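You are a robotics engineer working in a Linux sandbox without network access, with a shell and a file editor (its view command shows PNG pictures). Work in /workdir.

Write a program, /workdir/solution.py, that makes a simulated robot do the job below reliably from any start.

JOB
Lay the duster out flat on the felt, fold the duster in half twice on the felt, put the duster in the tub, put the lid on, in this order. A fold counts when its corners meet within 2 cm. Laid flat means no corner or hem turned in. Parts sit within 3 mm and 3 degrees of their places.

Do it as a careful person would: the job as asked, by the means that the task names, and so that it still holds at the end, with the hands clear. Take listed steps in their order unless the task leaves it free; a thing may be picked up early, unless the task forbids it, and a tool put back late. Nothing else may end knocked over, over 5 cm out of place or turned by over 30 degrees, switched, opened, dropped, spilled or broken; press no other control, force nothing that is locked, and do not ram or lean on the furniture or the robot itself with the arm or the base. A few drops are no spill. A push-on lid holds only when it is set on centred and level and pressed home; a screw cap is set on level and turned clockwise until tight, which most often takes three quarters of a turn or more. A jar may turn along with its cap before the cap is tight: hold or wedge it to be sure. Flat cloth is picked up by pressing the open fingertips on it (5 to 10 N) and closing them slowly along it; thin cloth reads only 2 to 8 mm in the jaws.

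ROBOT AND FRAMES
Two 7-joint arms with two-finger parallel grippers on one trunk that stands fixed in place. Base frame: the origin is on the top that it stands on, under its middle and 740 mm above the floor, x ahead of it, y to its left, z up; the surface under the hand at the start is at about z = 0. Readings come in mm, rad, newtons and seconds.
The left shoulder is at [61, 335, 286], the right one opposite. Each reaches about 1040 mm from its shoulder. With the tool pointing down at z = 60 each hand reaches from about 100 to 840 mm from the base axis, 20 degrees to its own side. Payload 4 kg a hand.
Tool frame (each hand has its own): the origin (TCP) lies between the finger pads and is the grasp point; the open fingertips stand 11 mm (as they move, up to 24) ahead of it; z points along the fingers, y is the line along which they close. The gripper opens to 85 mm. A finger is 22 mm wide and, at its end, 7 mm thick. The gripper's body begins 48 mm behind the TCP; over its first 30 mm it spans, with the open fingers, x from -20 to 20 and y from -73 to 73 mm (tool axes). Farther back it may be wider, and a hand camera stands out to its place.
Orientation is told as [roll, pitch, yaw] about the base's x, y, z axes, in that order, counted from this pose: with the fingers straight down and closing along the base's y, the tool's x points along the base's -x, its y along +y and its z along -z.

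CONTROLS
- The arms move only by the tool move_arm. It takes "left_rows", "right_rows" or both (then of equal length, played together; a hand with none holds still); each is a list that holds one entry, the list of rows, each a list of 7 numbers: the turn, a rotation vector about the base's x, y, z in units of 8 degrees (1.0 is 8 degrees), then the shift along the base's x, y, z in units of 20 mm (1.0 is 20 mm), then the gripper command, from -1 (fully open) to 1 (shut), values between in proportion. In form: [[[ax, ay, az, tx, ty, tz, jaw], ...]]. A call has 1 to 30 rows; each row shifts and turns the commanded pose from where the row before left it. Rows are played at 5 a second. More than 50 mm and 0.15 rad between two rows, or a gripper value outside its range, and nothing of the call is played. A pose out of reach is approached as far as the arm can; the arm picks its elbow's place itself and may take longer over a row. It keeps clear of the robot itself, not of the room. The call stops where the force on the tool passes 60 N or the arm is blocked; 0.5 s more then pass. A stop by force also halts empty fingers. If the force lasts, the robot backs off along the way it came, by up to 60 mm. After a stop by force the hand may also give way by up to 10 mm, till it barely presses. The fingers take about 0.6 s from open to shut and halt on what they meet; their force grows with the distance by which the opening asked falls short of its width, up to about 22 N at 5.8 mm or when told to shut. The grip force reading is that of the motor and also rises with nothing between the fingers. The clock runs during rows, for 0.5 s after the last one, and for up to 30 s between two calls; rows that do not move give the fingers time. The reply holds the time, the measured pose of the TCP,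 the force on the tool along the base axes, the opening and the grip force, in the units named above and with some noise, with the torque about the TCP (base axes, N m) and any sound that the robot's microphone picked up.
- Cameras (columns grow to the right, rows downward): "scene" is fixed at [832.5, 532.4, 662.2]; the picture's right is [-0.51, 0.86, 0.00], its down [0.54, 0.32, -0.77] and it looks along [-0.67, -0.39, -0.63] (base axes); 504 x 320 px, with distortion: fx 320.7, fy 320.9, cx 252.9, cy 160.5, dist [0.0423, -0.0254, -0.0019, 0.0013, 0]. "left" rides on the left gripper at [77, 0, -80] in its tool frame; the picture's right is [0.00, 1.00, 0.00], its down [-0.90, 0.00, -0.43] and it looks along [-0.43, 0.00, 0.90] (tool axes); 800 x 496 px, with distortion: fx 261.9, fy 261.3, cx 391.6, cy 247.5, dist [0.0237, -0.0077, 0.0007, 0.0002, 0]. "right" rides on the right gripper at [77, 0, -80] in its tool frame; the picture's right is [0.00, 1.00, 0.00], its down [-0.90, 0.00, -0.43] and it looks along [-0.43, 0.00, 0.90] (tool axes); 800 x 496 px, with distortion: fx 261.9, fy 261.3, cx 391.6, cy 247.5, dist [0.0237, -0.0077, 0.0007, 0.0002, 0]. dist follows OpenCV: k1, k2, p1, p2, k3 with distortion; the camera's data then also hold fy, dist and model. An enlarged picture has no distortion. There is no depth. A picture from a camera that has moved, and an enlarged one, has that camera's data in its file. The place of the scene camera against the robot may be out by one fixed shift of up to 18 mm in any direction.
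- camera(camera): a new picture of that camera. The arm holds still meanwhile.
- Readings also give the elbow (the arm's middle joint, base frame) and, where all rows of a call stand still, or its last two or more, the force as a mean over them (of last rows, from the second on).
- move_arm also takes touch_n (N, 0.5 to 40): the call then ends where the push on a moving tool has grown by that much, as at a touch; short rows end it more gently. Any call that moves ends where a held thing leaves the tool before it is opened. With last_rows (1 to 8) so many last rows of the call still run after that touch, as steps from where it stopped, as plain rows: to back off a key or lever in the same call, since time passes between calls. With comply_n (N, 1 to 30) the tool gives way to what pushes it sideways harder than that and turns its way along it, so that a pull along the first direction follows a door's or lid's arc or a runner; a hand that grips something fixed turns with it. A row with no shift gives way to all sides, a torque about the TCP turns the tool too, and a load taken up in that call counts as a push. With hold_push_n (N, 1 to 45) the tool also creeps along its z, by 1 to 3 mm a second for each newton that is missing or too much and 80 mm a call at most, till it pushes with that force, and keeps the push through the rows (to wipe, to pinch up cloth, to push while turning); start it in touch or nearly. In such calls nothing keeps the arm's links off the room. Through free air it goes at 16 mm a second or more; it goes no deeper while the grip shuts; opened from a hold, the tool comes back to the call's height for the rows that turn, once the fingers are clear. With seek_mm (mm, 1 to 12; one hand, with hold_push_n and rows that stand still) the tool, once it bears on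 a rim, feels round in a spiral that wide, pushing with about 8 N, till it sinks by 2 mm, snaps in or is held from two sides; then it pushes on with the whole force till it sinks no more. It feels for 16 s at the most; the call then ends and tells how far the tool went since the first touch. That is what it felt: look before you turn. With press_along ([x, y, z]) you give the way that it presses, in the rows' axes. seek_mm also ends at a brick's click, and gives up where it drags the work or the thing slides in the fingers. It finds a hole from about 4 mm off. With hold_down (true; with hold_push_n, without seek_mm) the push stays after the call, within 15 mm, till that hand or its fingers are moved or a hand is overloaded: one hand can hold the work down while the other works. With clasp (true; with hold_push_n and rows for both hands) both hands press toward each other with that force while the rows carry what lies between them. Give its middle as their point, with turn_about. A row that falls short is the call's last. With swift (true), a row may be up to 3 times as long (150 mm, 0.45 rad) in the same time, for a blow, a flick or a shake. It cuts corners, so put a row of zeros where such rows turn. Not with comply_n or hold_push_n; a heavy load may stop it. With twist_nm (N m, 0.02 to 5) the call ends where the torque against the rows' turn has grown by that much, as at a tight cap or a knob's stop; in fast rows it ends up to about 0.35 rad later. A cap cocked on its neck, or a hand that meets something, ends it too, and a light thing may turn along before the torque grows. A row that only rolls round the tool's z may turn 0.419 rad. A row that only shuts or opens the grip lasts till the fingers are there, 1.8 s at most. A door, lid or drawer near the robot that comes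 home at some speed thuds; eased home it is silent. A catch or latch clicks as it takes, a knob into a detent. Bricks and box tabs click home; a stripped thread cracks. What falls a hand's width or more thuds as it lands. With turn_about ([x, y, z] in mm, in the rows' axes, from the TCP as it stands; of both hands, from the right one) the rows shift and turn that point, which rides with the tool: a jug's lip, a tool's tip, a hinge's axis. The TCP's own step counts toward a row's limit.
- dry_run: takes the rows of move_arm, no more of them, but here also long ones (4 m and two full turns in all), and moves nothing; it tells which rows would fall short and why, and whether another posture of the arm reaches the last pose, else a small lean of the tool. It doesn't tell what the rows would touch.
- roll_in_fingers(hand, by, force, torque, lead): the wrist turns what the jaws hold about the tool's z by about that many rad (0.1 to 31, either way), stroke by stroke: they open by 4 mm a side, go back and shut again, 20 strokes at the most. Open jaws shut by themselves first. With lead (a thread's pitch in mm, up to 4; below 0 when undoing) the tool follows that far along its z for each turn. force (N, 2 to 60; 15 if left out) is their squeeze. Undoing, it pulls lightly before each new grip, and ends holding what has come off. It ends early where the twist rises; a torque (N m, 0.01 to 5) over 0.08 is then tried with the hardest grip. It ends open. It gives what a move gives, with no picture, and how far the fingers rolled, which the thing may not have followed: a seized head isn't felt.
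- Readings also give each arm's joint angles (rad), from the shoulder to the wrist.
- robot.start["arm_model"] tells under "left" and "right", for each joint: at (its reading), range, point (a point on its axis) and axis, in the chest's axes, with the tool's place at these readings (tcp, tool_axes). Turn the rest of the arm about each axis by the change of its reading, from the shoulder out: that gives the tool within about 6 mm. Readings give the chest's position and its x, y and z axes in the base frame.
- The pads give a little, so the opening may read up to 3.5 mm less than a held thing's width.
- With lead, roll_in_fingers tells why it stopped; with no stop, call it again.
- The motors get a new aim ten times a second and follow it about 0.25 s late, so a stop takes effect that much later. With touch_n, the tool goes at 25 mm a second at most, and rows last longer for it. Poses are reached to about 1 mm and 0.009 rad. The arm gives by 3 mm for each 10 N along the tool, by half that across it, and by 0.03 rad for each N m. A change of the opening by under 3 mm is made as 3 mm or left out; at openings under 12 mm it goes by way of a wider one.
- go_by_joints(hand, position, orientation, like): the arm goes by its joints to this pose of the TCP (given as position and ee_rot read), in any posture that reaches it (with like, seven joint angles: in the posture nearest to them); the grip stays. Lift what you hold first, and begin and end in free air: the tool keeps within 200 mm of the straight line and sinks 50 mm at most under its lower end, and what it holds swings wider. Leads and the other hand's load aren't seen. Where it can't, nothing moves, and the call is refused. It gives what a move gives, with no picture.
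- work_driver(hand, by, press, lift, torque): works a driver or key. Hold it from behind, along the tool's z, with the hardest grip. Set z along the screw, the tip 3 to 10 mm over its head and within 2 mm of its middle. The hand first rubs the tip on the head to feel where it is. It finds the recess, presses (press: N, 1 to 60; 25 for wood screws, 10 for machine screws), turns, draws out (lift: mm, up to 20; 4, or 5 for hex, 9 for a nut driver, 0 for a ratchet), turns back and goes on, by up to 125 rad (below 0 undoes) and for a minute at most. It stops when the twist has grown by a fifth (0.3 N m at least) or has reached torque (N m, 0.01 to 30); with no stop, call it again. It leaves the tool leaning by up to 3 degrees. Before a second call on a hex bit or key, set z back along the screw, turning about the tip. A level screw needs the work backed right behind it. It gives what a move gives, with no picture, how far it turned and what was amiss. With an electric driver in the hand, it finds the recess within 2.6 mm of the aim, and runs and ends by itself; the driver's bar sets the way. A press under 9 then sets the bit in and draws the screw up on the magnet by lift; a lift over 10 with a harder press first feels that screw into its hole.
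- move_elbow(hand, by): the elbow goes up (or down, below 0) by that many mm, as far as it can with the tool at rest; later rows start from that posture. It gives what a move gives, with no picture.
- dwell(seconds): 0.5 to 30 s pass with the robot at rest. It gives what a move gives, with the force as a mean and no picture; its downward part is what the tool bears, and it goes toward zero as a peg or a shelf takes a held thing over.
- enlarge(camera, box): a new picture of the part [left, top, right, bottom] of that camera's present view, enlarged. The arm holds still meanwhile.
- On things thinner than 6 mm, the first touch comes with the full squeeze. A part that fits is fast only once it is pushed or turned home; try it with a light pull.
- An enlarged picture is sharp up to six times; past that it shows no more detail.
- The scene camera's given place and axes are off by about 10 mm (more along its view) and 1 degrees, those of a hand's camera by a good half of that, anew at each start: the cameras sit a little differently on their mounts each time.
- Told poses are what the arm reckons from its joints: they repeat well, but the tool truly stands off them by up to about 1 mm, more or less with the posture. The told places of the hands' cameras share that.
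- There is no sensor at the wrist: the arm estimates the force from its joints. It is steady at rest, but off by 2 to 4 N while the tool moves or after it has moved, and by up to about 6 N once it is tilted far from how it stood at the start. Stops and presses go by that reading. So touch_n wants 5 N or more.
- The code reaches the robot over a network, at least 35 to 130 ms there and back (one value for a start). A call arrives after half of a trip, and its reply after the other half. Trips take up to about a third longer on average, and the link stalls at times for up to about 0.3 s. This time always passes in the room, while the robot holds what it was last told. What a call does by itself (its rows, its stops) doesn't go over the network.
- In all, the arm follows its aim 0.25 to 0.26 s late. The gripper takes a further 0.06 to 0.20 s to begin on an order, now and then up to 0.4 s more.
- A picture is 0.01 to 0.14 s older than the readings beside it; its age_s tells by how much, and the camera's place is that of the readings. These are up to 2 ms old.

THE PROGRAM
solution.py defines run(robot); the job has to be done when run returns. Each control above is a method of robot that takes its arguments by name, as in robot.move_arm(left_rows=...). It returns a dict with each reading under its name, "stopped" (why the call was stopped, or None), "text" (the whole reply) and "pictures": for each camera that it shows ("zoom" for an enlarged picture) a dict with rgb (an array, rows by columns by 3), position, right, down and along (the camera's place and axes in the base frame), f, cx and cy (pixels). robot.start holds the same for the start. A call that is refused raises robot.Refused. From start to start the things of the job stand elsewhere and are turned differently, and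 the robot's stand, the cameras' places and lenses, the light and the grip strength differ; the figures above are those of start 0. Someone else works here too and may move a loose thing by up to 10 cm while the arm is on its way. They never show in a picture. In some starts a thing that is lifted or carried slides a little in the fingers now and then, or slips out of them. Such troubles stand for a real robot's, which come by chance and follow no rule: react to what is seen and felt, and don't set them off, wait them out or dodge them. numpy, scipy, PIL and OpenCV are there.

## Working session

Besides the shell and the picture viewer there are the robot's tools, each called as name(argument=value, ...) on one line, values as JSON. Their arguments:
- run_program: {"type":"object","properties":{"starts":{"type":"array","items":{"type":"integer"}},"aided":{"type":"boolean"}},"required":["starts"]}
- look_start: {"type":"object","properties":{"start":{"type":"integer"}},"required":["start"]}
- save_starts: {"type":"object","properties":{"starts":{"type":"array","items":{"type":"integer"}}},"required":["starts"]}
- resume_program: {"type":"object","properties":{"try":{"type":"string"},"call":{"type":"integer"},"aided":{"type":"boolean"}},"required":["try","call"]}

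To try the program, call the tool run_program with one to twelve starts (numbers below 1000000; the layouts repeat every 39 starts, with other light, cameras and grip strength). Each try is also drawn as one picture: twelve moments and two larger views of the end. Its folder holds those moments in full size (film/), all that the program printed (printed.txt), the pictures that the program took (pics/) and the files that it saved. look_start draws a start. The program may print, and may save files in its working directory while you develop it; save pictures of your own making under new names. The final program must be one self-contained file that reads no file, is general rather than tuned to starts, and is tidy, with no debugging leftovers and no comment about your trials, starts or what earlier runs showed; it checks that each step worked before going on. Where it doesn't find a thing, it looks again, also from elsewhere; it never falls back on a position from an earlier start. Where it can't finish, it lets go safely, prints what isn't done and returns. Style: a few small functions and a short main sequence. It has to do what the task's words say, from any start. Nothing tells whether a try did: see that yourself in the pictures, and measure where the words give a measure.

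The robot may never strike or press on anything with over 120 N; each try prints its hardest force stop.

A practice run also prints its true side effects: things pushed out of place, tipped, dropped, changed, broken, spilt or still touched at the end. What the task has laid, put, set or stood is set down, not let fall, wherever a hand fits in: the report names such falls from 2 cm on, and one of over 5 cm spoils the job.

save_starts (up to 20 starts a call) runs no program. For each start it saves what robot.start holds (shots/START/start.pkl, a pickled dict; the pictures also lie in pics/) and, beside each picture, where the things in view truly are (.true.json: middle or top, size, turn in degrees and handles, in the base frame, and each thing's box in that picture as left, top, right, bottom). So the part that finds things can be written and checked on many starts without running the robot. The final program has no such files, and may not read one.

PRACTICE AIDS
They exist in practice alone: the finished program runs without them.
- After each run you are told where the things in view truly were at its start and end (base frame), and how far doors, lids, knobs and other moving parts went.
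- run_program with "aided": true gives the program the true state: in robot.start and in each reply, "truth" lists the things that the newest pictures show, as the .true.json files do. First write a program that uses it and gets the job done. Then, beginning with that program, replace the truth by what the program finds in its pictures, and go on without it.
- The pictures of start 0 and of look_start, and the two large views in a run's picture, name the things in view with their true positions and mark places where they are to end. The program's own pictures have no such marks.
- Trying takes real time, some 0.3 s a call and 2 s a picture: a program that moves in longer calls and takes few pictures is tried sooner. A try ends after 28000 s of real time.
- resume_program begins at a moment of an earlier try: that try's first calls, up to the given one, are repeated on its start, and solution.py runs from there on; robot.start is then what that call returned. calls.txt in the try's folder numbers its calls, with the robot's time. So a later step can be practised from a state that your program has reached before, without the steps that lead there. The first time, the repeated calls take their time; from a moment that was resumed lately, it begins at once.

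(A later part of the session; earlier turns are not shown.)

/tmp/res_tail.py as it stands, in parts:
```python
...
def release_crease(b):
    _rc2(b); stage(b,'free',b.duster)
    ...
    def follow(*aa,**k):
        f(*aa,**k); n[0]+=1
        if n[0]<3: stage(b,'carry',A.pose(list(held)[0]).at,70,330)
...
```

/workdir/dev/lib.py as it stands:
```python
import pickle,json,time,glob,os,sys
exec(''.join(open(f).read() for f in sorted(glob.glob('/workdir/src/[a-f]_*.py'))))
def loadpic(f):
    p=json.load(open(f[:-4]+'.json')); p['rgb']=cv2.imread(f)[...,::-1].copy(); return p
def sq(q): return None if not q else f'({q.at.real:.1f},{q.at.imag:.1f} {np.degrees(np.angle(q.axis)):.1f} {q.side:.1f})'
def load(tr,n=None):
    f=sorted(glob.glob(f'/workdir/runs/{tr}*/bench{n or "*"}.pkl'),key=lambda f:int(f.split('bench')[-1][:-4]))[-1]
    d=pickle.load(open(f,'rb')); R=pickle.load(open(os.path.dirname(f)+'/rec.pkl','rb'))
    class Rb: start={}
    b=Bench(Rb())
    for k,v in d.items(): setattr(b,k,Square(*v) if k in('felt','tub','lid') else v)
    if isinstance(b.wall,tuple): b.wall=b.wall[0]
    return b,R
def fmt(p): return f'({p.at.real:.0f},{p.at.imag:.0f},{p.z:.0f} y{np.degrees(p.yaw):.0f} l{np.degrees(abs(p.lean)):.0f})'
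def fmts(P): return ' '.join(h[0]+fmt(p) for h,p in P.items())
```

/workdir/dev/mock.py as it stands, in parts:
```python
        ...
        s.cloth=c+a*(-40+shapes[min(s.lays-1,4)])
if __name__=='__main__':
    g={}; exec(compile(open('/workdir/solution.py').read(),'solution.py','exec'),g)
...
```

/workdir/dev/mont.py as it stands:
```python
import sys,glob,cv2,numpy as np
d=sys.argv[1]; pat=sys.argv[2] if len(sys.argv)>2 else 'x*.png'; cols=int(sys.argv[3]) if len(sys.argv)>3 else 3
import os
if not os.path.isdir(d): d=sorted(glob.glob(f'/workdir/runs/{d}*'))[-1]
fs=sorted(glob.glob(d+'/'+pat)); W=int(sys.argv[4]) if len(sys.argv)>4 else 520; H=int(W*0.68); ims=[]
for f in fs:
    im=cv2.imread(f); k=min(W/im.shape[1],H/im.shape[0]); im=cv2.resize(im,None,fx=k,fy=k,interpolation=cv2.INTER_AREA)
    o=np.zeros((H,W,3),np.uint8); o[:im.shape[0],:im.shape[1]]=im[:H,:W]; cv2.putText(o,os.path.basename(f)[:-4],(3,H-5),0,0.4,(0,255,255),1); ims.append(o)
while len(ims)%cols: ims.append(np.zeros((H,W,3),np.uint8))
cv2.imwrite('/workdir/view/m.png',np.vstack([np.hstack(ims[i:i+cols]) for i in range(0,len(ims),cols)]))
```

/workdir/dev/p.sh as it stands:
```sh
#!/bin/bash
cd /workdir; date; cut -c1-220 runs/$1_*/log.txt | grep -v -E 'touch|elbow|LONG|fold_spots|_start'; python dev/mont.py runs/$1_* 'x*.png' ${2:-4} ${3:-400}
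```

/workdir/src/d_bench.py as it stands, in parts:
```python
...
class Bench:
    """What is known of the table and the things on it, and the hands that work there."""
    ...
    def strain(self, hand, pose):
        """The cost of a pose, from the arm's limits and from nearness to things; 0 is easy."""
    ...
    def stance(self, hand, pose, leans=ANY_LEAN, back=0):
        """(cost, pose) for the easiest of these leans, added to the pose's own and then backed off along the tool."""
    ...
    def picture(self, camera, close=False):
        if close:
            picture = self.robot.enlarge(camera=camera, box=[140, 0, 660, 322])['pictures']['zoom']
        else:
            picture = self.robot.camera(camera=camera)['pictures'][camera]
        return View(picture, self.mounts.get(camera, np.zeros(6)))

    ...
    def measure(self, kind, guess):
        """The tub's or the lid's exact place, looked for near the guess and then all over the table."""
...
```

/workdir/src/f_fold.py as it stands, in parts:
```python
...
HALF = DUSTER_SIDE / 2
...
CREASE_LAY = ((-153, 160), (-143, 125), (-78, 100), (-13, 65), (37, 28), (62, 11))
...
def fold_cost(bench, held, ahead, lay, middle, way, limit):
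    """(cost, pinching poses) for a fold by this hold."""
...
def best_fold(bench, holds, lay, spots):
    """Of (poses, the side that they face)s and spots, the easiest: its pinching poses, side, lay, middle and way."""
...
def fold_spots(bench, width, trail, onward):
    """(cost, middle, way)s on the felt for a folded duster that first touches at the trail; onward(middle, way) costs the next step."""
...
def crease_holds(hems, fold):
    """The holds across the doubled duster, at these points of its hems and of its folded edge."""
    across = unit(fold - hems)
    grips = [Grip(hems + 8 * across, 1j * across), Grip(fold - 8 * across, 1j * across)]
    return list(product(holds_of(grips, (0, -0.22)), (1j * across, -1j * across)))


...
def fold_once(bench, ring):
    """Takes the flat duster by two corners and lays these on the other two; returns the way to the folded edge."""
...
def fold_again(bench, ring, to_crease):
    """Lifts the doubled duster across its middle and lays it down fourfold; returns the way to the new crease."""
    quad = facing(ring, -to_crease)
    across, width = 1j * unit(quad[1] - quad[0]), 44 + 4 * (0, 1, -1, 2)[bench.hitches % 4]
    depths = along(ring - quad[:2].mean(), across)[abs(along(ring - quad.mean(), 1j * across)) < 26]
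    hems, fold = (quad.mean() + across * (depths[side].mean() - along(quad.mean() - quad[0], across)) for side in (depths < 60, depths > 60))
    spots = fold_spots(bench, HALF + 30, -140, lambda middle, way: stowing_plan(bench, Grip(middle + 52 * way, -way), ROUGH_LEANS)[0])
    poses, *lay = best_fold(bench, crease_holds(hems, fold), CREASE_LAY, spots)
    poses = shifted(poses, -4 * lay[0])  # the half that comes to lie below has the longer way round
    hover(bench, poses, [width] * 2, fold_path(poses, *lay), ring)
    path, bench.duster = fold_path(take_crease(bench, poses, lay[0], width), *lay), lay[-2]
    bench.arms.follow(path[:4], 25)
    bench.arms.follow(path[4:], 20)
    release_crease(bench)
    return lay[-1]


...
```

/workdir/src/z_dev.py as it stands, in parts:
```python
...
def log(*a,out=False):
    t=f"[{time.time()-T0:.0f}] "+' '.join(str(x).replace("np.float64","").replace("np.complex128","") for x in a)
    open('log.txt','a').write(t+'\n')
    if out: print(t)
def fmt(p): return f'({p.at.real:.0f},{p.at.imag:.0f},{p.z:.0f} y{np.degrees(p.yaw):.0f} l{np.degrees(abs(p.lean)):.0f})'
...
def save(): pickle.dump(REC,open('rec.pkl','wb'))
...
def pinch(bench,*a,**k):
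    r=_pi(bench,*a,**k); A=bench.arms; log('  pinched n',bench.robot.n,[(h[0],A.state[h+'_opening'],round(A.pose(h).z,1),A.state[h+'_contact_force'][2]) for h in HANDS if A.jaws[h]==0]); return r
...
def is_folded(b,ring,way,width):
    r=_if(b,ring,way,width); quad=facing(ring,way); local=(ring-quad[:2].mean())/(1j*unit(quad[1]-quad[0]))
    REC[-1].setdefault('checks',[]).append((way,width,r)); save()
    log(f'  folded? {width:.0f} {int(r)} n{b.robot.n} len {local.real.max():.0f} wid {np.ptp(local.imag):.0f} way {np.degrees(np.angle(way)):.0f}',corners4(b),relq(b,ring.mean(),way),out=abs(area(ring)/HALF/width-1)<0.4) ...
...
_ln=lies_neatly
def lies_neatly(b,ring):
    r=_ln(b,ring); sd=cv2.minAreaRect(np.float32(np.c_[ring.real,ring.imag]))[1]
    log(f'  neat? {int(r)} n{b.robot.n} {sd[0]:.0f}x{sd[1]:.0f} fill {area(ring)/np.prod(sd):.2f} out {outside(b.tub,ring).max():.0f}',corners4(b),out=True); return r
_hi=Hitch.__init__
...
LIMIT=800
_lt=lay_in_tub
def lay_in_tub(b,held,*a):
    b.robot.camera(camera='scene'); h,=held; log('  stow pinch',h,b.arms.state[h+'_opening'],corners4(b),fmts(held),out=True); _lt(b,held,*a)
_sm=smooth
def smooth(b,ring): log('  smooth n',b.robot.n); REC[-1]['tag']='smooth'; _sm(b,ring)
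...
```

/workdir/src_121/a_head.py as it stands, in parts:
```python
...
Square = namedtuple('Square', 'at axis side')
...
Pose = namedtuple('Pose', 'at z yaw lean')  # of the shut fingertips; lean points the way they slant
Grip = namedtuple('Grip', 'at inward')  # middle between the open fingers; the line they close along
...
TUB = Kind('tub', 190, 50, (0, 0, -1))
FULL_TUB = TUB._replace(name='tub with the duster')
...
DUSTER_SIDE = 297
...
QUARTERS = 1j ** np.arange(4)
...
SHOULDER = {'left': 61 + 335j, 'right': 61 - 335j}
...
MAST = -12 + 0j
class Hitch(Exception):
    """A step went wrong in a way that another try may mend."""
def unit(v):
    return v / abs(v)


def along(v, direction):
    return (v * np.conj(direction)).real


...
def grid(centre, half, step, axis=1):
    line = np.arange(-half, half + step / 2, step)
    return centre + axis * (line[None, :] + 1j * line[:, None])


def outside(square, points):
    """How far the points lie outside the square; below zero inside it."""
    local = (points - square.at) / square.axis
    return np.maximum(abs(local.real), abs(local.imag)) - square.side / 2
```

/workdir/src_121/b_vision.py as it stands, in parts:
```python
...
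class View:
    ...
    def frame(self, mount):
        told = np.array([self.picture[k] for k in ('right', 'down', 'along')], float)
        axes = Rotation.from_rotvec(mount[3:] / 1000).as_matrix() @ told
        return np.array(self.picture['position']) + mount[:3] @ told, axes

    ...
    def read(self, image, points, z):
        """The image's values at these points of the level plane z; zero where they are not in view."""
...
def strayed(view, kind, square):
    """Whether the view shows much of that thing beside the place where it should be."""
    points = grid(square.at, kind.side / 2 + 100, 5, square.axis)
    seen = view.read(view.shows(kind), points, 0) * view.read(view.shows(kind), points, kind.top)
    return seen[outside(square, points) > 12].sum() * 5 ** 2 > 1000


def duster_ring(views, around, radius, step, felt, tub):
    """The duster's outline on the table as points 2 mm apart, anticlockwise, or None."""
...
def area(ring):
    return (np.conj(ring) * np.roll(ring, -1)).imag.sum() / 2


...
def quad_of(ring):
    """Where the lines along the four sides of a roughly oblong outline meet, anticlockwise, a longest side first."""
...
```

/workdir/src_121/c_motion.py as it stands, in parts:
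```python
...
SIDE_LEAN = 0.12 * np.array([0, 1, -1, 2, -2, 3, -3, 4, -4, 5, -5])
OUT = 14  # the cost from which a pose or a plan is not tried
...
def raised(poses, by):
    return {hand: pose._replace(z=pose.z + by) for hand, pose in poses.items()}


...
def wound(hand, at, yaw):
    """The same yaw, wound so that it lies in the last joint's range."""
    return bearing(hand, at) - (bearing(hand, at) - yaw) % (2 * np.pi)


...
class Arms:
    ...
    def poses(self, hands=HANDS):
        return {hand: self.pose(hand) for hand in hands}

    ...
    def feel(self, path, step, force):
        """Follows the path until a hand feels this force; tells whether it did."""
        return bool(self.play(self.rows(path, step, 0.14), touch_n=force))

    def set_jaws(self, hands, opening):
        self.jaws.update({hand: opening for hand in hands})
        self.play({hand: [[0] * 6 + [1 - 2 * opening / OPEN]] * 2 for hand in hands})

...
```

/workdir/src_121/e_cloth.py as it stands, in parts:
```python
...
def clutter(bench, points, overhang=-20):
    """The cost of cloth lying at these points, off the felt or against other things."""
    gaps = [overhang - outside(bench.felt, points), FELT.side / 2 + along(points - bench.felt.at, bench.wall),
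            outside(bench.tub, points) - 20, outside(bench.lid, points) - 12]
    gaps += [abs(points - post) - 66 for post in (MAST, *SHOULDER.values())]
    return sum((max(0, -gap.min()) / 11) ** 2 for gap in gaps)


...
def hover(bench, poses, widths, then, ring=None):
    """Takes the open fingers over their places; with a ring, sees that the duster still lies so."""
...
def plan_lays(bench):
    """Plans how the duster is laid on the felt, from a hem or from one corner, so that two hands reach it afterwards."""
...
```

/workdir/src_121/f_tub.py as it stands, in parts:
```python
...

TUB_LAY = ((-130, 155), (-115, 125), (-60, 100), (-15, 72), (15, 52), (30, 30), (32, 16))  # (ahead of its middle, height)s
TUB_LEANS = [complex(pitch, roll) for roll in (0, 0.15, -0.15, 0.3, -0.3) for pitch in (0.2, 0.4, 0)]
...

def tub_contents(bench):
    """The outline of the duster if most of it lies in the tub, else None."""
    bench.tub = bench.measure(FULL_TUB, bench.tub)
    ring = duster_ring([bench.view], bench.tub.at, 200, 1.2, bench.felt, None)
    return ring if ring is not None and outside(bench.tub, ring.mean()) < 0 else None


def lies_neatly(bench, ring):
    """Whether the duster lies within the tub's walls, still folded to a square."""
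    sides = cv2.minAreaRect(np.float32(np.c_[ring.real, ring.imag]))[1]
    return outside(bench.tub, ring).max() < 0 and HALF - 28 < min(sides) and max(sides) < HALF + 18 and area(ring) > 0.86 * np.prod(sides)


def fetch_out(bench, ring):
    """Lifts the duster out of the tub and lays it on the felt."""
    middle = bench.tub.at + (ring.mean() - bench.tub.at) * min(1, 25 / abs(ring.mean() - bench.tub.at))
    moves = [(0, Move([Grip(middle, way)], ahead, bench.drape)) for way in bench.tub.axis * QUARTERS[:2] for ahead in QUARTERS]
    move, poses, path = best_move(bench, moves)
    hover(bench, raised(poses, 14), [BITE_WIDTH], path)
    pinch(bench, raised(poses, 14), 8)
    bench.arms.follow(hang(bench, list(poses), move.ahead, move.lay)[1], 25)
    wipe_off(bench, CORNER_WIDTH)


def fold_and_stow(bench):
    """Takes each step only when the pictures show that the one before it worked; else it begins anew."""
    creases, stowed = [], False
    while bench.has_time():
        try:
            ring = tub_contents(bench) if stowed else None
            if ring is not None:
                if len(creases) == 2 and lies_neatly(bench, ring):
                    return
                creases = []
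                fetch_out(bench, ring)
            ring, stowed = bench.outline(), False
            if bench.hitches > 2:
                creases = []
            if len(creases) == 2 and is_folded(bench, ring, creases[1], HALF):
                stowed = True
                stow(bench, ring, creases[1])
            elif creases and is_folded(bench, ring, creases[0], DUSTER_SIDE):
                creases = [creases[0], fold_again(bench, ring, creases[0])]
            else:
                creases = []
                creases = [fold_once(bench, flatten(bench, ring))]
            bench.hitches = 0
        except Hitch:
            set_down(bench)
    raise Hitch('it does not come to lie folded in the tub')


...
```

```bash
cd /workdir; rm view/m.png; bash dev/p.sh 128 3 520
```

```text
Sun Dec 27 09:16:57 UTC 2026
[4] #1 n5 t336 area 0.251 open 0.26 [(85, 5), (89, 3), (90, 3), (91, 0)]
[4]   folded? 148 1 n5 len 151 wid 151 way 105 [5, 5, 19, 11, 9, 16] [(74, -70), (75, -68), (76, -52), (77, -63)]
[8] plan 0.9944863030708696 l(451,351,0 y-213 l2) 6.333918044609753 (0.4+0j) blunt 3.170530066585877
[27] bite [(346, 203, 1), (349, 199, 1), (353, 198, 5), (343, 215, 1)] [5, 6, 20, 12, 9, 17] [3.2, 18.0]
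[42] carry [(408, 376, 1), (408, 371, 1), (411, 370, 5), (414, 386, 1)] [5, 5, 17, 12, 8, 16] [3.2, 18.0]
[56] carry [(521, 423, 1), (519, 417, 1), (521, 416, 4), (529, 431, 1)] [6, 4, 17, 11, 8, 17] [3.2, 18.0]
[70] carry [(673, 450, 30), (671, 448, 33), (673, 450, 36), (679, 458, 27)] [4, 4, 13, 10, 6, 14] [3.2, 18.0]
[93] in [(675, 452, 5), (674, 449, 9), (677, 449, 14), (680, 459, 5)] [5, 6, 14, 9, 10, 12] [24.0, 18.0]
[95]   neat? 0 n29 153x151 fill 0.95 out 5 [5, 6, 14, 9, 10, 12]
[95] end t 370.6 calls 29 [(0.25)]
```

View /workdir/view/m.png

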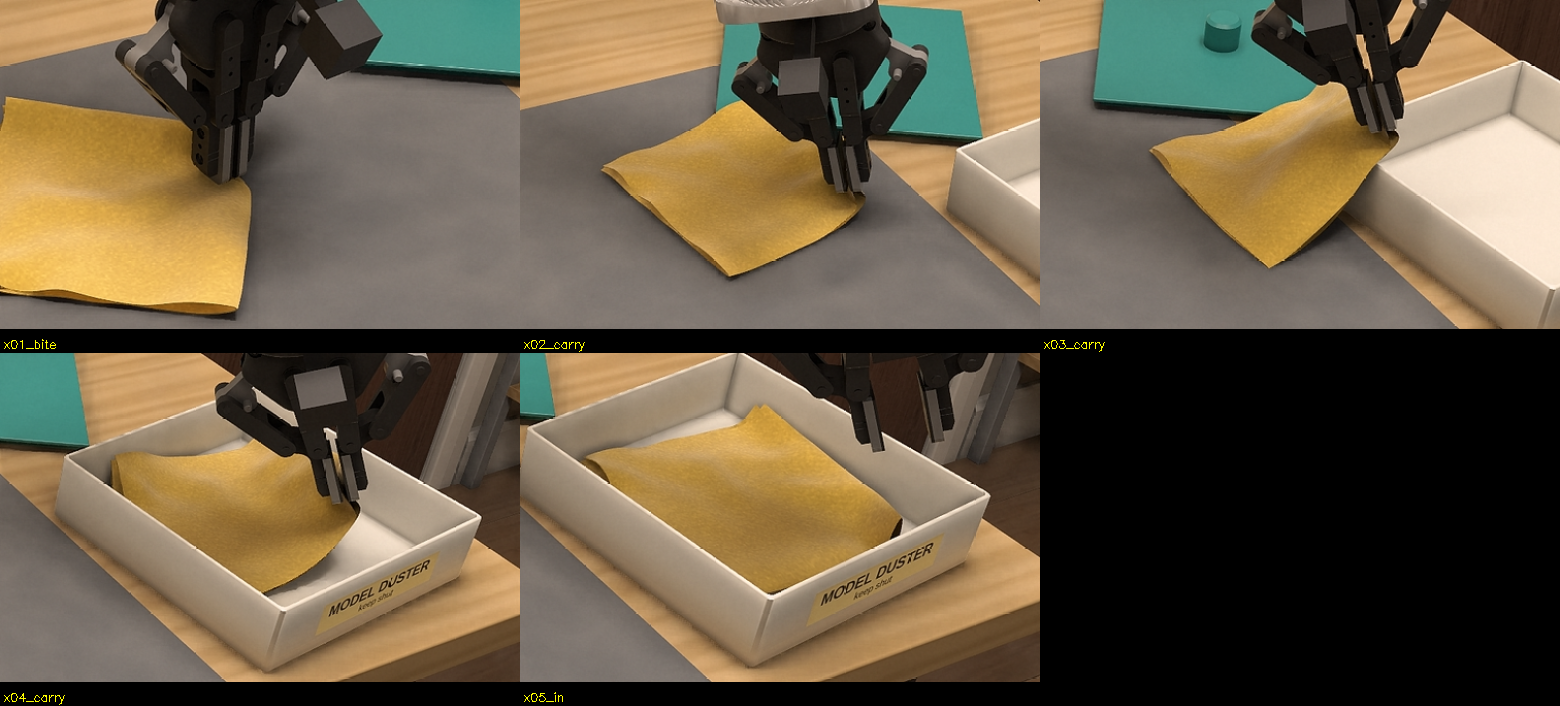

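```bash
cd /workdir; ls dev; python - <<'E'
import json,numpy as np,cv2,glob
W=np.full((5*300,8*300,3),255,np.uint8)
for n in range(39):
    T={}
    for f in glob.glob(f'shots/{n}/pics/*.true.json'): T.update({t['name']:t for t in json.load(open(f))['things']})
    ox,oy=(n%8)*300,(n//8)*300
    def px(z): return (int(ox+170-z.imag*0.2),int(oy+230-z.real*0.2))
    for name,side,col in(('felt',420,(120,120,120)),('tub',190,(0,0,255)),('tub lid',192,(150,150,0))):
        t=T.get(name)
        if not t: continue
        c=complex(*t.get('top',t.get('centre'))[:2]); a=np.exp(1j*np.radians(t['yaw']))
        cv2.polylines(W,[np.array([px(c+a*side/2*k) for k in(1+1j,-1+1j,-1-1j,1-1j)])],True,col,2)
    for s in(61+335j,61-335j,-12): cv2.circle(W,px(complex(s)),8,(0,0,0),-1)
    cv2.putText(W,str(n),(ox+5,oy+20),0,0.7,(0,0,0),2)
cv2.imwrite('view/m.png',cv2.resize(W,None,fx=0.66,fy=0.66,interpolation=cv2.INTER_AREA))
E
```

```text
__pycache__
both.py
build.sh
col.py
common.py
crn.py
crn2.py
cs.py
e1.py
e10.py
e11.py
e12.py
e13.py
e14.py
e15.py
e16.py
e16f.py
e17.py
e17f.py
e18.py
e19.py
e2.py
e20.py
e20f.py
e3.py
e4.py
e5.py
e6.py
e7.py
e8.py
e9.py
enh.py
fa.py
fe.py
fv.py
g1.py
g2.py
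g3.py
g4.py
g5.py
g6.py
g7.py
g8.py
g9.py
h11.py
hc.py
held.py
hq.py
k.py
last.sh
lg.sh
lib.py
mast.py
mock.py
mont.py
multi.py
o.sh
p.sh
plan.py
r1.py
r2.py
r3.py
rec.py
rect.py
res.sh
resume.py
s1.py
see.sh
sheet.py
t1.py
t2.py
t3.py
t3_.py
t4.py
t4_.py
t5_.py
tk.py
v.sh
x.py
x1.py
x2.py
x3.py
x4.py
x5.py
x6.py
x7.py
y1.py
y2.py
y3.py
y4.py
y5.py
z1.py
```

View /workdir/view/m.png

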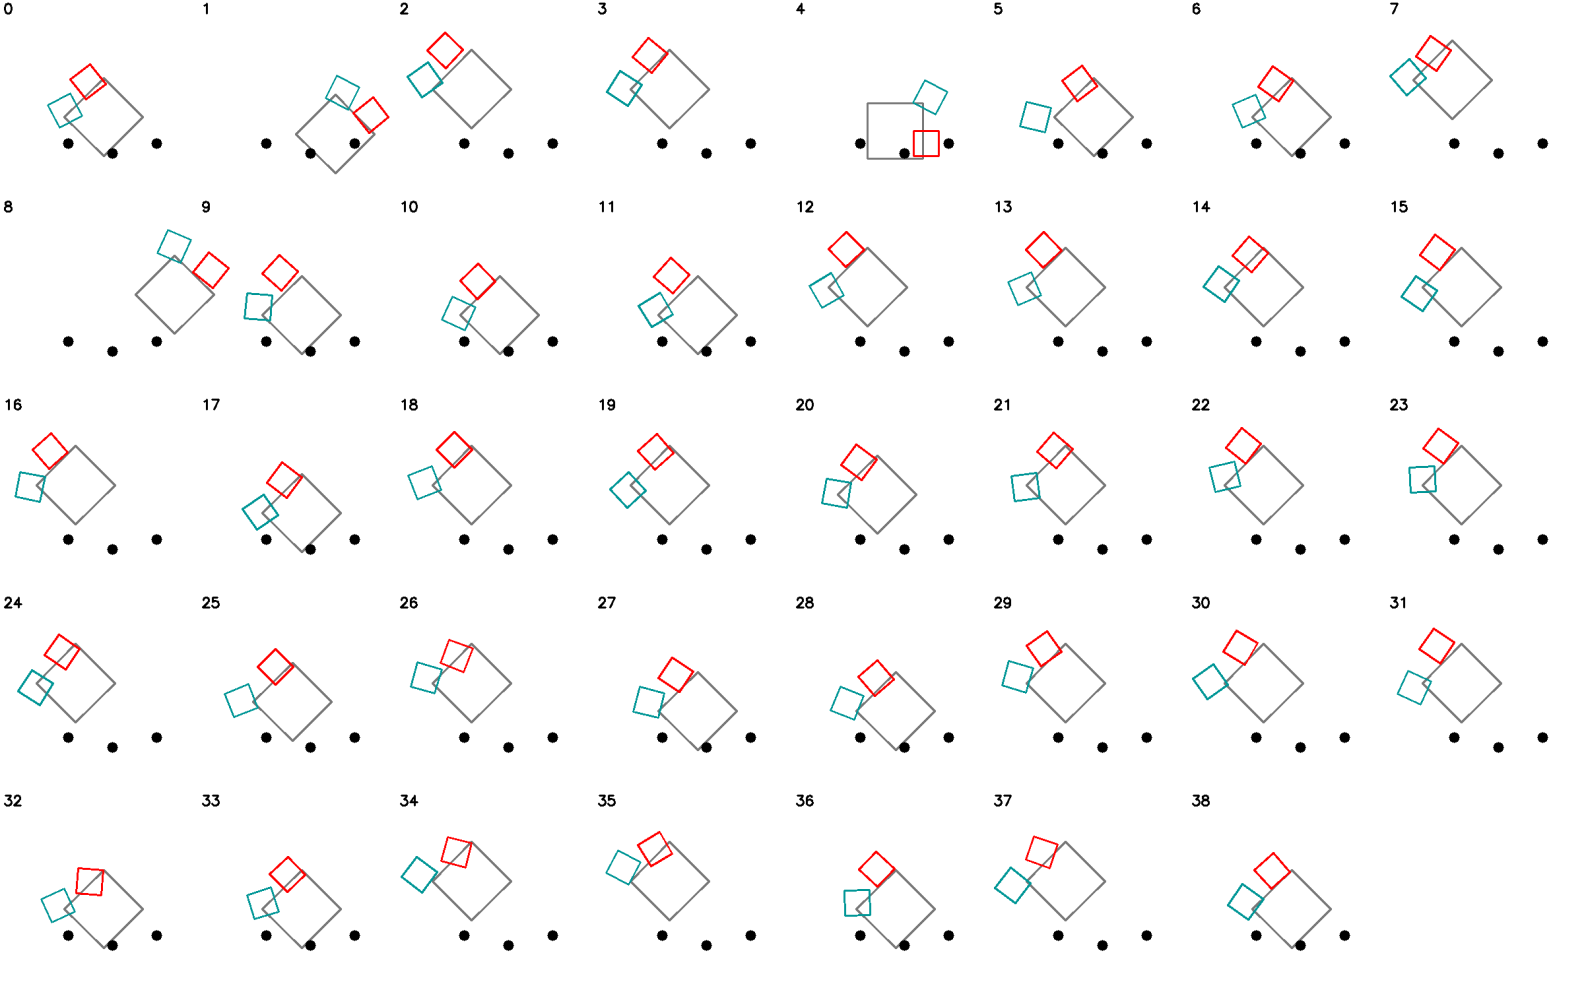

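```bash
cd /workdir; grep -l TRACK runs/09*/log.txt runs/08*/log.txt 2>/dev/null | while read f; do echo $f $(grep -B2 TRACK $f | grep -o -E '^\[[0-9]+\] #[0-9]+ n[0-9]+ t[0-9]+|TRACK.*' | tr '\n' ' '); done | head -30; cat dev/plan.py | head -40
```

```text
runs/097_start1/log.txt TRACK tub 5 lid 0
runs/097_start20/log.txt TRACK tub 60 lid 0
runs/097_start21/log.txt TRACK tub 99 lid 0
exec(open('/workdir/dev/lib.py').read())
run=sys.argv[1]; W=220; ims=[]
for s in sys.argv[2].split(','):
    s,_,sel=s.partition(':'); b,R=load(f'{run}_start{s}'); plan_lays(b); last=[]
    print(s,'hem',[(round(c,1),round(np.degrees(np.angle(w/b.wall)))) for c,m,w in b.hem.spots[:8]],'drape',[(round(c,1),round(np.degrees(np.angle(w/b.wall)))) for c,m,w in b.drape.spots[:4]])
    a,_,z=sel.partition('-')
    for i,r in list(enumerate(R))[int(a)-1:int(z)]:
        t=time.time(); moves=spreading_moves(r['ring'],b.drape,b.hem,[]); move,P,path=best_move(b,moves); d=[c for c,m in moves if m is move][0]
        im=np.ascontiguousarray(r['img'][...,::-1]); px=lambda p:(int(round(((p-r['P0'])/r['ax']).real)),int(round(-((p-r['P0'])/r['ax']).imag)))
        for c in r['truth'].get('own_corners',[]): cv2.circle(im,px(complex(*c[:2])),7,(0,0,255),2)
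        for g in move.grips: cv2.line(im,px(g.at-20*g.inward),px(g.at+20*g.inward),(255,0,0),5)
        im=cv2.resize(im,(W,W),interpolation=cv2.INTER_AREA); cv2.putText(im,f"{s}#{i+1} d{d:.1f} b{min(c for c,m in moves):.1f} {time.time()-t:.0f}s",(3,13),0,0.45,(255,255,255),1); ims.append(im)
cols=9
while len(ims)%cols: ims.append(np.zeros((W,W,3),np.uint8))
cv2.imwrite('/workdir/view/m.png',np.vstack([np.hstack(ims[i:i+cols]) for i in range(0,len(ims),cols)]))
```

```bash
cd /workdir; python - <<'E'
p='src/f_tub.py'; s=open(p).read()
a=s.index('TUB_LAY ='); b=s.index('def tub_contents')
s=s[:a]+'''# The folded corner's way along a diagonal of the tub, as (ahead of its middle, toward the first crease, height)s.
TUB_LAY = ((-200, 32, 30), (-165, 32, 70), (-100, 32, 72), (-20, 22, 70), (45, 12, 58), (72, 8, 34), (76, 8, 14))
TUB_LEANS = [complex(ahead, aside) for aside in (0, 0.15, -0.15, 0.3, -0.3) for ahead in (0.2, 0.4, 0, -0.2)]
ROUGH_LEANS = [0.3, 0.2 + 0.25j, 0.2 - 0.25j]
BITE_WIDTH, DRAWBAR = 40, 90


def run_up(bench, grip, goal, way):
    """(cost, the fingers' places, their turns) for towing the duster like a trailer, to arrive at the goal heading that way."""
    ahead, t, found = -grip.inward, np.linspace(0, 1, 9)[:, None], []
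    start, end = grip.at - DRAWBAR * ahead, goal - DRAWBAR * way
    for handle in (20, 45, 85, 140):
        controls = np.array([start, start + handle * ahead, end - handle * way, end])
        track = (t ** np.arange(4) * (1 - t) ** np.arange(3, -1, -1) * [1, 3, 3, 1]) @ controls
        headings = unit((t ** np.arange(3) * (1 - t) ** np.arange(2, -1, -1) * [1, 2, 1]) @ np.diff(controls) + 1e-6)
        places, turns = track + DRAWBAR * headings, np.unwrap(np.angle(headings / ahead))
        slews = abs(np.angle(np.diff(places) / (headings[1:] + headings[:-1])))
        cost = abs(np.diff(places)) @ (1 / 400 + np.maximum(slews - 0.6, 0) ** 2 / 30)
        cost += clutter(bench, np.r_[track + 45j * headings, track - 45j * headings, places[:-1]], 150) / 16
        found.append((cost, places, turns))
    return min(found, key=cost_of)


def tub_path(bench, pose, places, turns, lay, lean):
    """Tows the duster to the tub (8 stops), and draws it over the rim and down inside."""
    over_lid = outside(bench.lid, places) < 25
    tow = [Pose(at, 30 + 18 * high, pose.yaw + turn, pose.lean + (lean - pose.lean) * share)
           for at, high, turn, share in zip(places, over_lid, turns, np.linspace(0, 0.7, len(places)))]
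    return tow[1:] + [Pose(at, z, tow[-1].yaw, lean) for at, z in lay[1:]]


def stowing_plan(bench, tip, to_first, to_second, leans):
    """(cost, hand, pinching pose, path) for the easiest way to take the duster to the tub by its folded corner."""
    ahead, side = unit(to_first + to_second), 1j * np.sign((to_first / to_second).imag)
    grip, best = Grip(tip + ahead * (6 * side - 16), -ahead), (3 * OUT, None, None, None)
    pinches = [(hand, *bench.stance(hand, Pose(grip.at, 0, yaw, 0.03 * grip.inward), SIDE_LEAN * np.exp(1j * yaw)))
               for hand in HANDS for yaw in wound(hand, grip.at, np.angle(ahead * np.array([1j, -1j])))]
    for way in bench.tub.axis * unit(1 + 1j) * QUARTERS:
        lay = [(bench.tub.at + way * (s + aside * side), z) for s, aside, z in TUB_LAY]
        tow_cost, *tow = run_up(bench, grip, lay[0][0], way)
        for (hand, pinch_cost, pose), lean in product(pinches, leans):
            cost = tow_cost + pinch_cost + 20 * abs(pose.lean) ** 2 + 15 * lean.imag ** 2 + 3 * (lean.real - 0.25) ** 2
            if cost < best[0]:
                path = tub_path(bench, pose, *tow, lay, way * lean)
                cost += max(bench.strain(hand, path[k]) for k in (3, 9, -1))
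                best = min(best, (cost, hand, pose, path), key=cost_of)
    return best


def stow(bench, ring, to_first, to_second):
    """Takes the corner where both creases meet, from which no layer can fall away, and slides the duster into the tub."""
    arms, quad, ahead = bench.arms, quad_of(ring), unit(to_first + to_second)
    corner, bench.tub = quad[np.argmax(along(quad, ahead))], bench.measure(TUB, bench.tub)
    _, hand, pose, path = stowing_plan(bench, corner + ahead * along(ring - corner, ahead).max(), to_first, to_second, TUB_LEANS)
    if not hand:
        raise Hitch('no hand reaches both the duster and the tub')
    path = [{hand: stop} for stop in path]
    hover(bench, {hand: pose}, [BITE_WIDTH], path, ring)
    pinch(bench, {hand: pose}, 9, [-ahead * (BITE_WIDTH / 2 - 3)])
    arms.follow([raised(arms.poses([hand]), 14)] + path[:9], 18)
    if strayed(bench.picture(hand), TUB, bench.tub) and not bench.hitches:
        arms.follow([raised(path[7], -15)], 18)
        raise Hitch('the tub has been moved')
    arms.follow(path[9:-2], 18)
    if arms.feel(path[-2:], 5, 12) and arms.pose(hand).z > 25:
        raise Hitch('the hand met the tub')
    arms.set_jaws([hand], 24)
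    arms.follow([raised(arms.poses([hand]), 70)], 20)


'''+s[b:]
a=s.index('def tub_contents'); b=s.index('def fetch_out')
s=s[:a]+'''def tub_contents(bench):
    """The outline of the duster if most of it lies in the tub, else None."""
    bench.tub = bench.measure(FULL_TUB, bench.tub)
    ring = duster_ring([bench.view], bench.tub.at, 200, 1.2, bench.felt, None)
    return ring if ring is not None and outside(bench.tub, ring.mean()) < 0 else None


def lies_neatly(bench, ring):
    """Whether the duster is still folded to a square, and nowhere reaches up to the rim."""
    sides, (x, y, z) = cv2.minAreaRect(np.float32(np.c_[ring.real, ring.imag]))[1], bench.view.frame(bench.view.mount)[0]
    at_rim = ring + (complex(x, y) - ring) * (TUB.top - 6) / z
    return outside(bench.tub, at_rim).max() < -2 and HALF - 28 < min(sides) and max(sides) < HALF + 18 and area(ring) > 0.86 * np.prod(sides)


'''+s[b:]
s=s.replace('''            if len(creases) == 2 and is_folded(bench, ring, creases[1], HALF):
                stowed = True
                stow(bench, ring, creases[1])
            elif creases and is_folded(bench, ring, creases[0], DUSTER_SIDE):
                creases = [creases[0], fold_again(bench, ring, creases[0])]
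''','''            if len(creases) == 2 and is_folded(bench, ring, creases[1], HALF):
                stowed = True
                stow(bench, ring, *creases)
            elif len(creases) == 1 and is_folded(bench, ring, creases[0], DUSTER_SIDE):
                creases = fold_again(bench, ring, creases[0])
''').replace("if bench.hitches > 2:","if bench.hitches > 4:")
open(p,'w').write(s)
p='src/f_fold.py'; s=open(p).read()
s=s.replace('''    spots = fold_spots(bench, HALF + 30, -140, lambda middle, way: stowing_plan(bench, Grip(middle + 52 * way, -way), ROUGH_LEANS)[0])
    poses, *lay = best_fold(bench, crease_holds(hems, fold), CREASE_LAY, spots)
''','''
    def to_first(way):
        return 1j * way * np.sign(along(1j * way, across) or 1)

    def onward(middle, way):
        return stowing_plan(bench, middle + 72 * (way + to_first(way)), to_first(way), way, ROUGH_LEANS)[0]
    poses, *lay = best_fold(bench, crease_holds(hems, fold), CREASE_LAY, fold_spots(bench, HALF + 30, -140, onward))
''').replace('''    release_crease(bench)
    return lay[-1]
''','''    release_crease(bench)
    return [across * lay[-1] / lay[0], lay[-1]]
''').replace("returns the way to the new crease","returns the ways to its first and second crease")
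open(p,'w').write(s)
p='src/z_dev.py'; s=open(p).read()
a=s.index('_lt=lay_in_tub'); b=s.index('_sm=smooth')
s=s[:a]+'''_sw=stow
def stow(b,ring,*a):
    sp=stowing_plan
    def sp2(*aa):
        r=sp(*aa); log(f'  stow plan {r[0]:.1f}',r[1],r[1] and fmt(r[2]),r[1] and fmt(r[3][7]),r[1] and fmt(r[3][-1]),out=True); return r
    globals()['stowing_plan']=sp2
    try: _sw(b,ring,*a)
    finally: globals()['stowing_plan']=sp
'''+s[b:]
s=s.replace("out {outside(b.tub,ring).max():.0f}'","out {outside(b.tub,ring).max():.0f} rim {outside(b.tub,ring+(complex(*b.view.frame(b.view.mount)[0][:2])-ring)*44/b.view.frame(b.view.mount)[0][2]).max():.1f}'")
s=s.replace("    r=_ln(b,ring); sd=","    P=grid(b.tub.at,260,1.0,b.tub.axis)[::-1]; REC.append(dict(ring=ring,truth=b.robot.truth.get('duster',{}),img=b.view.read(b.view.rgb,P,2).astype(np.uint8),P0=P[0,0],ax=b.tub.axis,n=b.robot.n,tag='tub')); save()\n    r=_ln(b,ring); sd=")
open(p,'w').write(s)
E
cat dev/lib.py; ls runs | tail -30 | tr '\n' ' '
```

```text
import pickle,json,time,glob,os,sys
exec(''.join(open(f).read() for f in sorted(glob.glob('/workdir/src/[a-f]_*.py'))))
def loadpic(f):
    p=json.load(open(f[:-4]+'.json')); p['rgb']=cv2.imread(f)[...,::-1].copy(); return p
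def sq(q): return None if not q else f'({q.at.real:.1f},{q.at.imag:.1f} {np.degrees(np.angle(q.axis)):.1f} {q.side:.1f})'
def load(tr,n=None):
    f=sorted(glob.glob(f'/workdir/runs/{tr}*/bench{n or "*"}.pkl'),key=lambda f:int(f.split('bench')[-1][:-4]))[-1]
    d=pickle.load(open(f,'rb')); R=pickle.load(open(os.path.dirname(f)+'/rec.pkl','rb'))
    class Rb: start={}
    b=Bench(Rb())
    for k,v in d.items(): setattr(b,k,Square(*v) if k in('felt','tub','lid') else v)
    if isinstance(b.wall,tuple): b.wall=b.wall[0]
    return b,R
def fmt(p): return f'({p.at.real:.0f},{p.at.imag:.0f},{p.z:.0f} y{np.degrees(p.yaw):.0f} l{np.degrees(abs(p.lean)):.0f})'
def fmts(P): return ' '.join(h[0]+fmt(p) for h,p in P.items())
099_start61 100_start61 101_start61 102_start61 103_start61 104_start61 105_start61 106_start61 107_start61 108_start61 109_start61 110_start61 111_start61 112_start61 113_start61 114_start61 115_start61 116_start61 117_start61 118_start61 119_start61 120_start61 121_start61 122_start61 123_start61 124_start61 125_start61 126_start61 127_start61 128_start61 
```

```bash
cd /workdir; nproc; cat > dev/chain.py <<'E'
exec(open('/workdir/dev/lib.py').read())
from multiprocessing import Pool
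def bench_of(n):
    T={}
    for f in glob.glob(f'/workdir/shots/{n}/pics/*.true.json'): T.update({t['name']:t for t in json.load(open(f))['things']})
    class Rb: start={}
    b=Bench(Rb()); S=lambda k,s:Square(complex(*T[k].get('top',T[k].get('centre'))[:2]),np.exp(1j*np.radians(T[k]['yaw'])),s)
    b.felt,b.tub,b.lid=S('felt',420),S('tub',190),S('tub lid',192)
    standing=np.array([MAST,*SHOULDER.values(),b.tub.at,b.lid.at])-b.felt.at
    b.wall=-min(b.felt.axis*QUARTERS,key=lambda way:along(standing,way).max()); plan_lays(b); return b
def box(m,way,l,w):
    q=m+way*np.array([l+1j*w,-l+1j*w,-l-1j*w,l-1j*w])/2
    return np.concatenate([np.linspace(a,c,int(abs(c-a)/2),endpoint=False) for a,c in zip(q,np.roll(q,-1))])
class Stop(Exception): pass
G=globals(); _bf=best_fold; GOT=[]
def best_fold(b,holds,lay,spots):
    r=_bf(b,holds,lay,spots); sc=[c for c,m,w in spots if m==r[3] and w==r[4]][0]; GOT.append((r,sc,fold_cost(b,r[0],*r[1:],99)[0])); raise Stop
def one(n):
    t0=time.time(); b=bench_of(n); _,m,w=b.hem.spots[0]; out=dict(n=n,felt=b.felt,tub=b.tub,lid=b.lid,rings=[box(m,w,291,291)],txt=''); GOT.clear()
    try:
        try: fold_once(b,out['rings'][0])
        except Stop: pass
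        (P,ahead,lay,m,w),sc,fc=GOT[-1]; out['txt']+=f'f1 {sc:.1f}+{fc:.1f} {time.time()-t0:.0f}s '; t0=time.time(); out['rings'].append(box(m,w,148,297))
        try: fold_again(b,out['rings'][1],-w)
        except Stop: pass
        (P,ahead,lay,m,w2),sc,fc=GOT[-1]; out['txt']+=f'f2 {sc:.1f}+{fc:.1f} {time.time()-t0:.0f}s turn {np.degrees(np.angle(w2/ahead)):.0f} '; out['rings'].append(box(m,w2,148,148)); f=-w*w2/ahead
        c,h,p,path=stowing_plan(b,m+74*(w2+f),f,w2,TUB_LEANS); out['txt']+=f'stow {c:.1f} {h}'
        if h: out['path']=[p]+path; out['txt']+=f' {fmt(p)} {fmt(path[-1])}'
    except Hitch as e: out['txt']+=str(e)
    return {k:tuple(v) if isinstance(v,Square) else [tuple(x) for x in v] if k=='path' else v for k,v in out.items()}
if __name__=='__main__':
    R=Pool(os.cpu_count()).map(one,[int(x) for x in sys.argv[1:]] or range(39),1); W=np.full((5*260,8*250,3),255,np.uint8)
    for i,r in enumerate(R):
        print(r['n'],r['txt']); ox,oy=(i%8)*250,(i//8)*260; c0=r['felt'][0]
        def px(z): z=z-c0; return (int(ox+140-z.imag*0.3),int(oy+150-z.real*0.3))
        for k,col in(('felt',(120,120,120)),('tub',(0,0,255)),('lid',(150,150,0))):
            c,a,s=r[k]; cv2.polylines(W,[np.array([px(c+a*s/2*k) for k in(1+1j,-1+1j,-1-1j,1-1j)])],True,col,1)
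        for ring,col in zip(r['rings'][1:],((0,200,255),(0,120,200))): cv2.polylines(W,[np.array([px(z) for z in ring])],True,col,1)
        if 'path' in r: cv2.polylines(W,[np.array([px(p[0]) for p in r['path']])],False,(255,0,0),2)
        cv2.putText(W,str(r['n']),(ox+5,oy+20),0,0.6,(0,0,0),2)
    cv2.imwrite('/workdir/view/m.png',W)
E
time timeout 570 python dev/chain.py
```

```text
2
0 f1 1.5+3.2 11s f2 10.3+0.3 4s turn 30 stow 8.1 right (212,-10,0 y-30 l2) (605,166,14 y-277 l9)
1 f1 14.4+1.2 3s the hands do not reach to fold the duster
2 f1 2.2+2.1 14s f2 2.9+1.1 4s turn 0 stow 4.8 left (357,278,0 y-120 l14) (844,486,14 y-269 l23)
3 f1 2.2+2.1 12s f2 3.0+1.1 4s turn 0 stow 3.3 left (357,278,0 y-120 l14) (805,439,14 y-265 l11)
4 f1 0.4+1.2 4s f2 2.7+6.7 3s turn 0 stow 14.0 left (198,12,0 y-225 l2) (5,-214,14 y-225 l29)
5 f1 0.0+1.0 14s f2 8.1+0.4 4s turn -30 stow 7.5 right (250,101,0 y30 l21) (593,166,14 y-98 l11)
6 f1 0.0+1.1 13s f2 2.4+0.9 4s turn -30 stow 1.8 right (138,138,0 y30 l2) (587,206,14 y-80 l11)
7 f1 2.6+3.1 8s f2 3.1+1.5 3s turn 0 stow 3.6 left (427,348,0 y-120 l2) (818,509,14 y-261 l14)
8 f1 14.0+0.3 15s the hands do not reach to fold the duster
9 f1 0.0+1.7 14s f2 7.1+0.8 5s turn 30 stow 5.6 right (287,-10,0 y-30 l2) (660,222,14 y-267 l21)
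10 f1 0.0+1.7 18s f2 8.4+0.3 5s turn 30 stow 7.0 right (212,-10,0 y-30 l2) (595,221,14 y-271 l17)
11 f1 0.0+1.3 14s f2 10.5+0.8 5s turn 30 stow 6.8 right (287,-10,0 y-30 l2) (638,257,14 y-267 l21)
12 f1 2.2+2.2 15s f2 3.4+1.1 5s turn 0 stow 5.3 left (357,278,0 y-120 l14) (836,445,14 y-271 l23)
13 f1 2.2+2.2 14s f2 4.0+1.1 5s turn 0 stow 5.2 left (357,278,0 y-120 l14) (832,451,14 y-271 l14)
14 f1 2.2+2.1 10s f2 3.2+1.1 3s turn 0 stow 3.5 left (357,278,0 y-120 l14) (799,391,14 y-266 l11)
15 f1 2.2+2.2 15s f2 4.0+1.1 5s turn 0 stow 3.6 left (357,278,0 y-120 l14) (811,477,14 y-262 l11)
16 f1 2.2+2.1 15s f2 4.3+1.1 5s turn 0 stow 4.6 left (357,278,0 y-120 l14) (809,473,14 y-274 l11)
17 f1 0.0+1.0 12s f2 2.5+0.9 5s turn -30 stow 2.4 right (138,138,0 y30 l2) (587,213,14 y-82 l14)
18 f1 2.2+2.1 14s f2 2.9+1.1 5s turn 0 stow 3.2 left (357,278,0 y-120 l14) (819,416,14 y-270 l11)
19 f1 2.2+2.5 12s f2 3.6+1.1 5s turn 0 stow 3.7 left (357,278,0 y-120 l14) (803,386,14 y-273 l11)
20 f1 1.4+1.4 11s f2 12.7+0.7 6s turn 0 stow 11.3 left (286,207,0 y-120 l34) (722,360,14 y-262 l0)
21 f1 2.2+2.1 9s f2 3.2+1.1 4s turn 0 stow 3.6 left (357,278,0 y-120 l14) (813,371,14 y-266 l11)
22 f1 2.2+2.1 12s f2 3.2+1.1 6s turn 0 stow 5.0 left (357,278,0 y-120 l14) (848,445,14 y-264 l23)
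23 f1 2.2+2.1 14s f2 2.7+1.1 6s turn 0 stow 4.5 left (357,278,0 y-120 l14) (846,453,14 y-261 l23)
24 f1 2.2+2.1 9s f2 5.8+1.1 4s turn 0 stow 4.1 left (357,278,0 y-120 l14) (784,399,14 y-260 l11)
25 f1 2.1+1.4 12s f2 19.9+0.6 7s turn -30 stow 10.4 right (282,134,0 y-150 l2) (674,271,14 y-270 l29)
26 f1 2.2+2.0 5s f2 9.5+1.1 5s turn 0 stow 5.2 left (357,278,0 y-120 l14) (748,430,14 y-246 l0)
27 f1 0.0+1.2 13s f2 2.7+0.7 4s turn 0 stow 3.2 right (138,138,0 y30 l2) (610,252,14 y-79 l21)
28 f1 0.9+1.9 14s f2 9.8+0.3 5s turn 30 stow 7.8 right (212,-10,0 y-30 l2) (588,200,14 y-274 l9)
29 f1 2.2+2.1 13s f2 3.1+1.1 3s turn 0 stow 3.4 left (357,278,0 y-120 l14) (811,437,14 y-279 l11)
30 f1 2.2+2.1 14s f2 2.6+1.1 5s turn 0 stow 2.9 left (357,278,0 y-120 l14) (816,478,14 y-256 l11)
31 f1 2.2+2.1 15s f2 2.7+1.1 6s turn 0 stow 4.5 left (357,278,0 y-120 l14) (829,486,14 y-259 l23)
32 f1 5.0+1.0 4s f2 7.9+4.6 3s turn 0 stow 6.4 left (212,-10,0 y-390 l14) (534,213,14 y-229 l0)
33 f1 0.0+1.2 11s f2 4.1+0.4 4s turn -30 stow 3.4 right (175,101,0 y30 l7) (601,178,14 y-91 l14)
34 f1 2.2+2.0 5s f2 5.3+1.1 4s turn 0 stow 5.6 left (357,278,0 y-120 l14) (755,437,14 y-240 l0)
35 f1 2.2+2.2 14s f2 3.1+1.1 4s turn 0 stow 3.5 left (357,278,0 y-120 l14) (792,375,14 y-284 l11)
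36 f1 0.0+1.7 14s f2 3.0+0.7 4s turn 0 stow 3.2 right (138,138,0 y30 l2) (641,220,14 y-88 l23)
37 f1 2.2+2.1 10s f2 3.3+1.1 5s turn 0 stow 3.7 left (357,278,0 y-120 l14) (759,498,14 y-244 l11)
38 f1 0.0+1.2 12s f2 7.6+0.1 4s turn 0 stow 7.4 right (175,101,0 y-150 l2) (628,216,14 y-273 l14)
real	5m20.946s
user	10m29.518s
sys	0m0.174s
```

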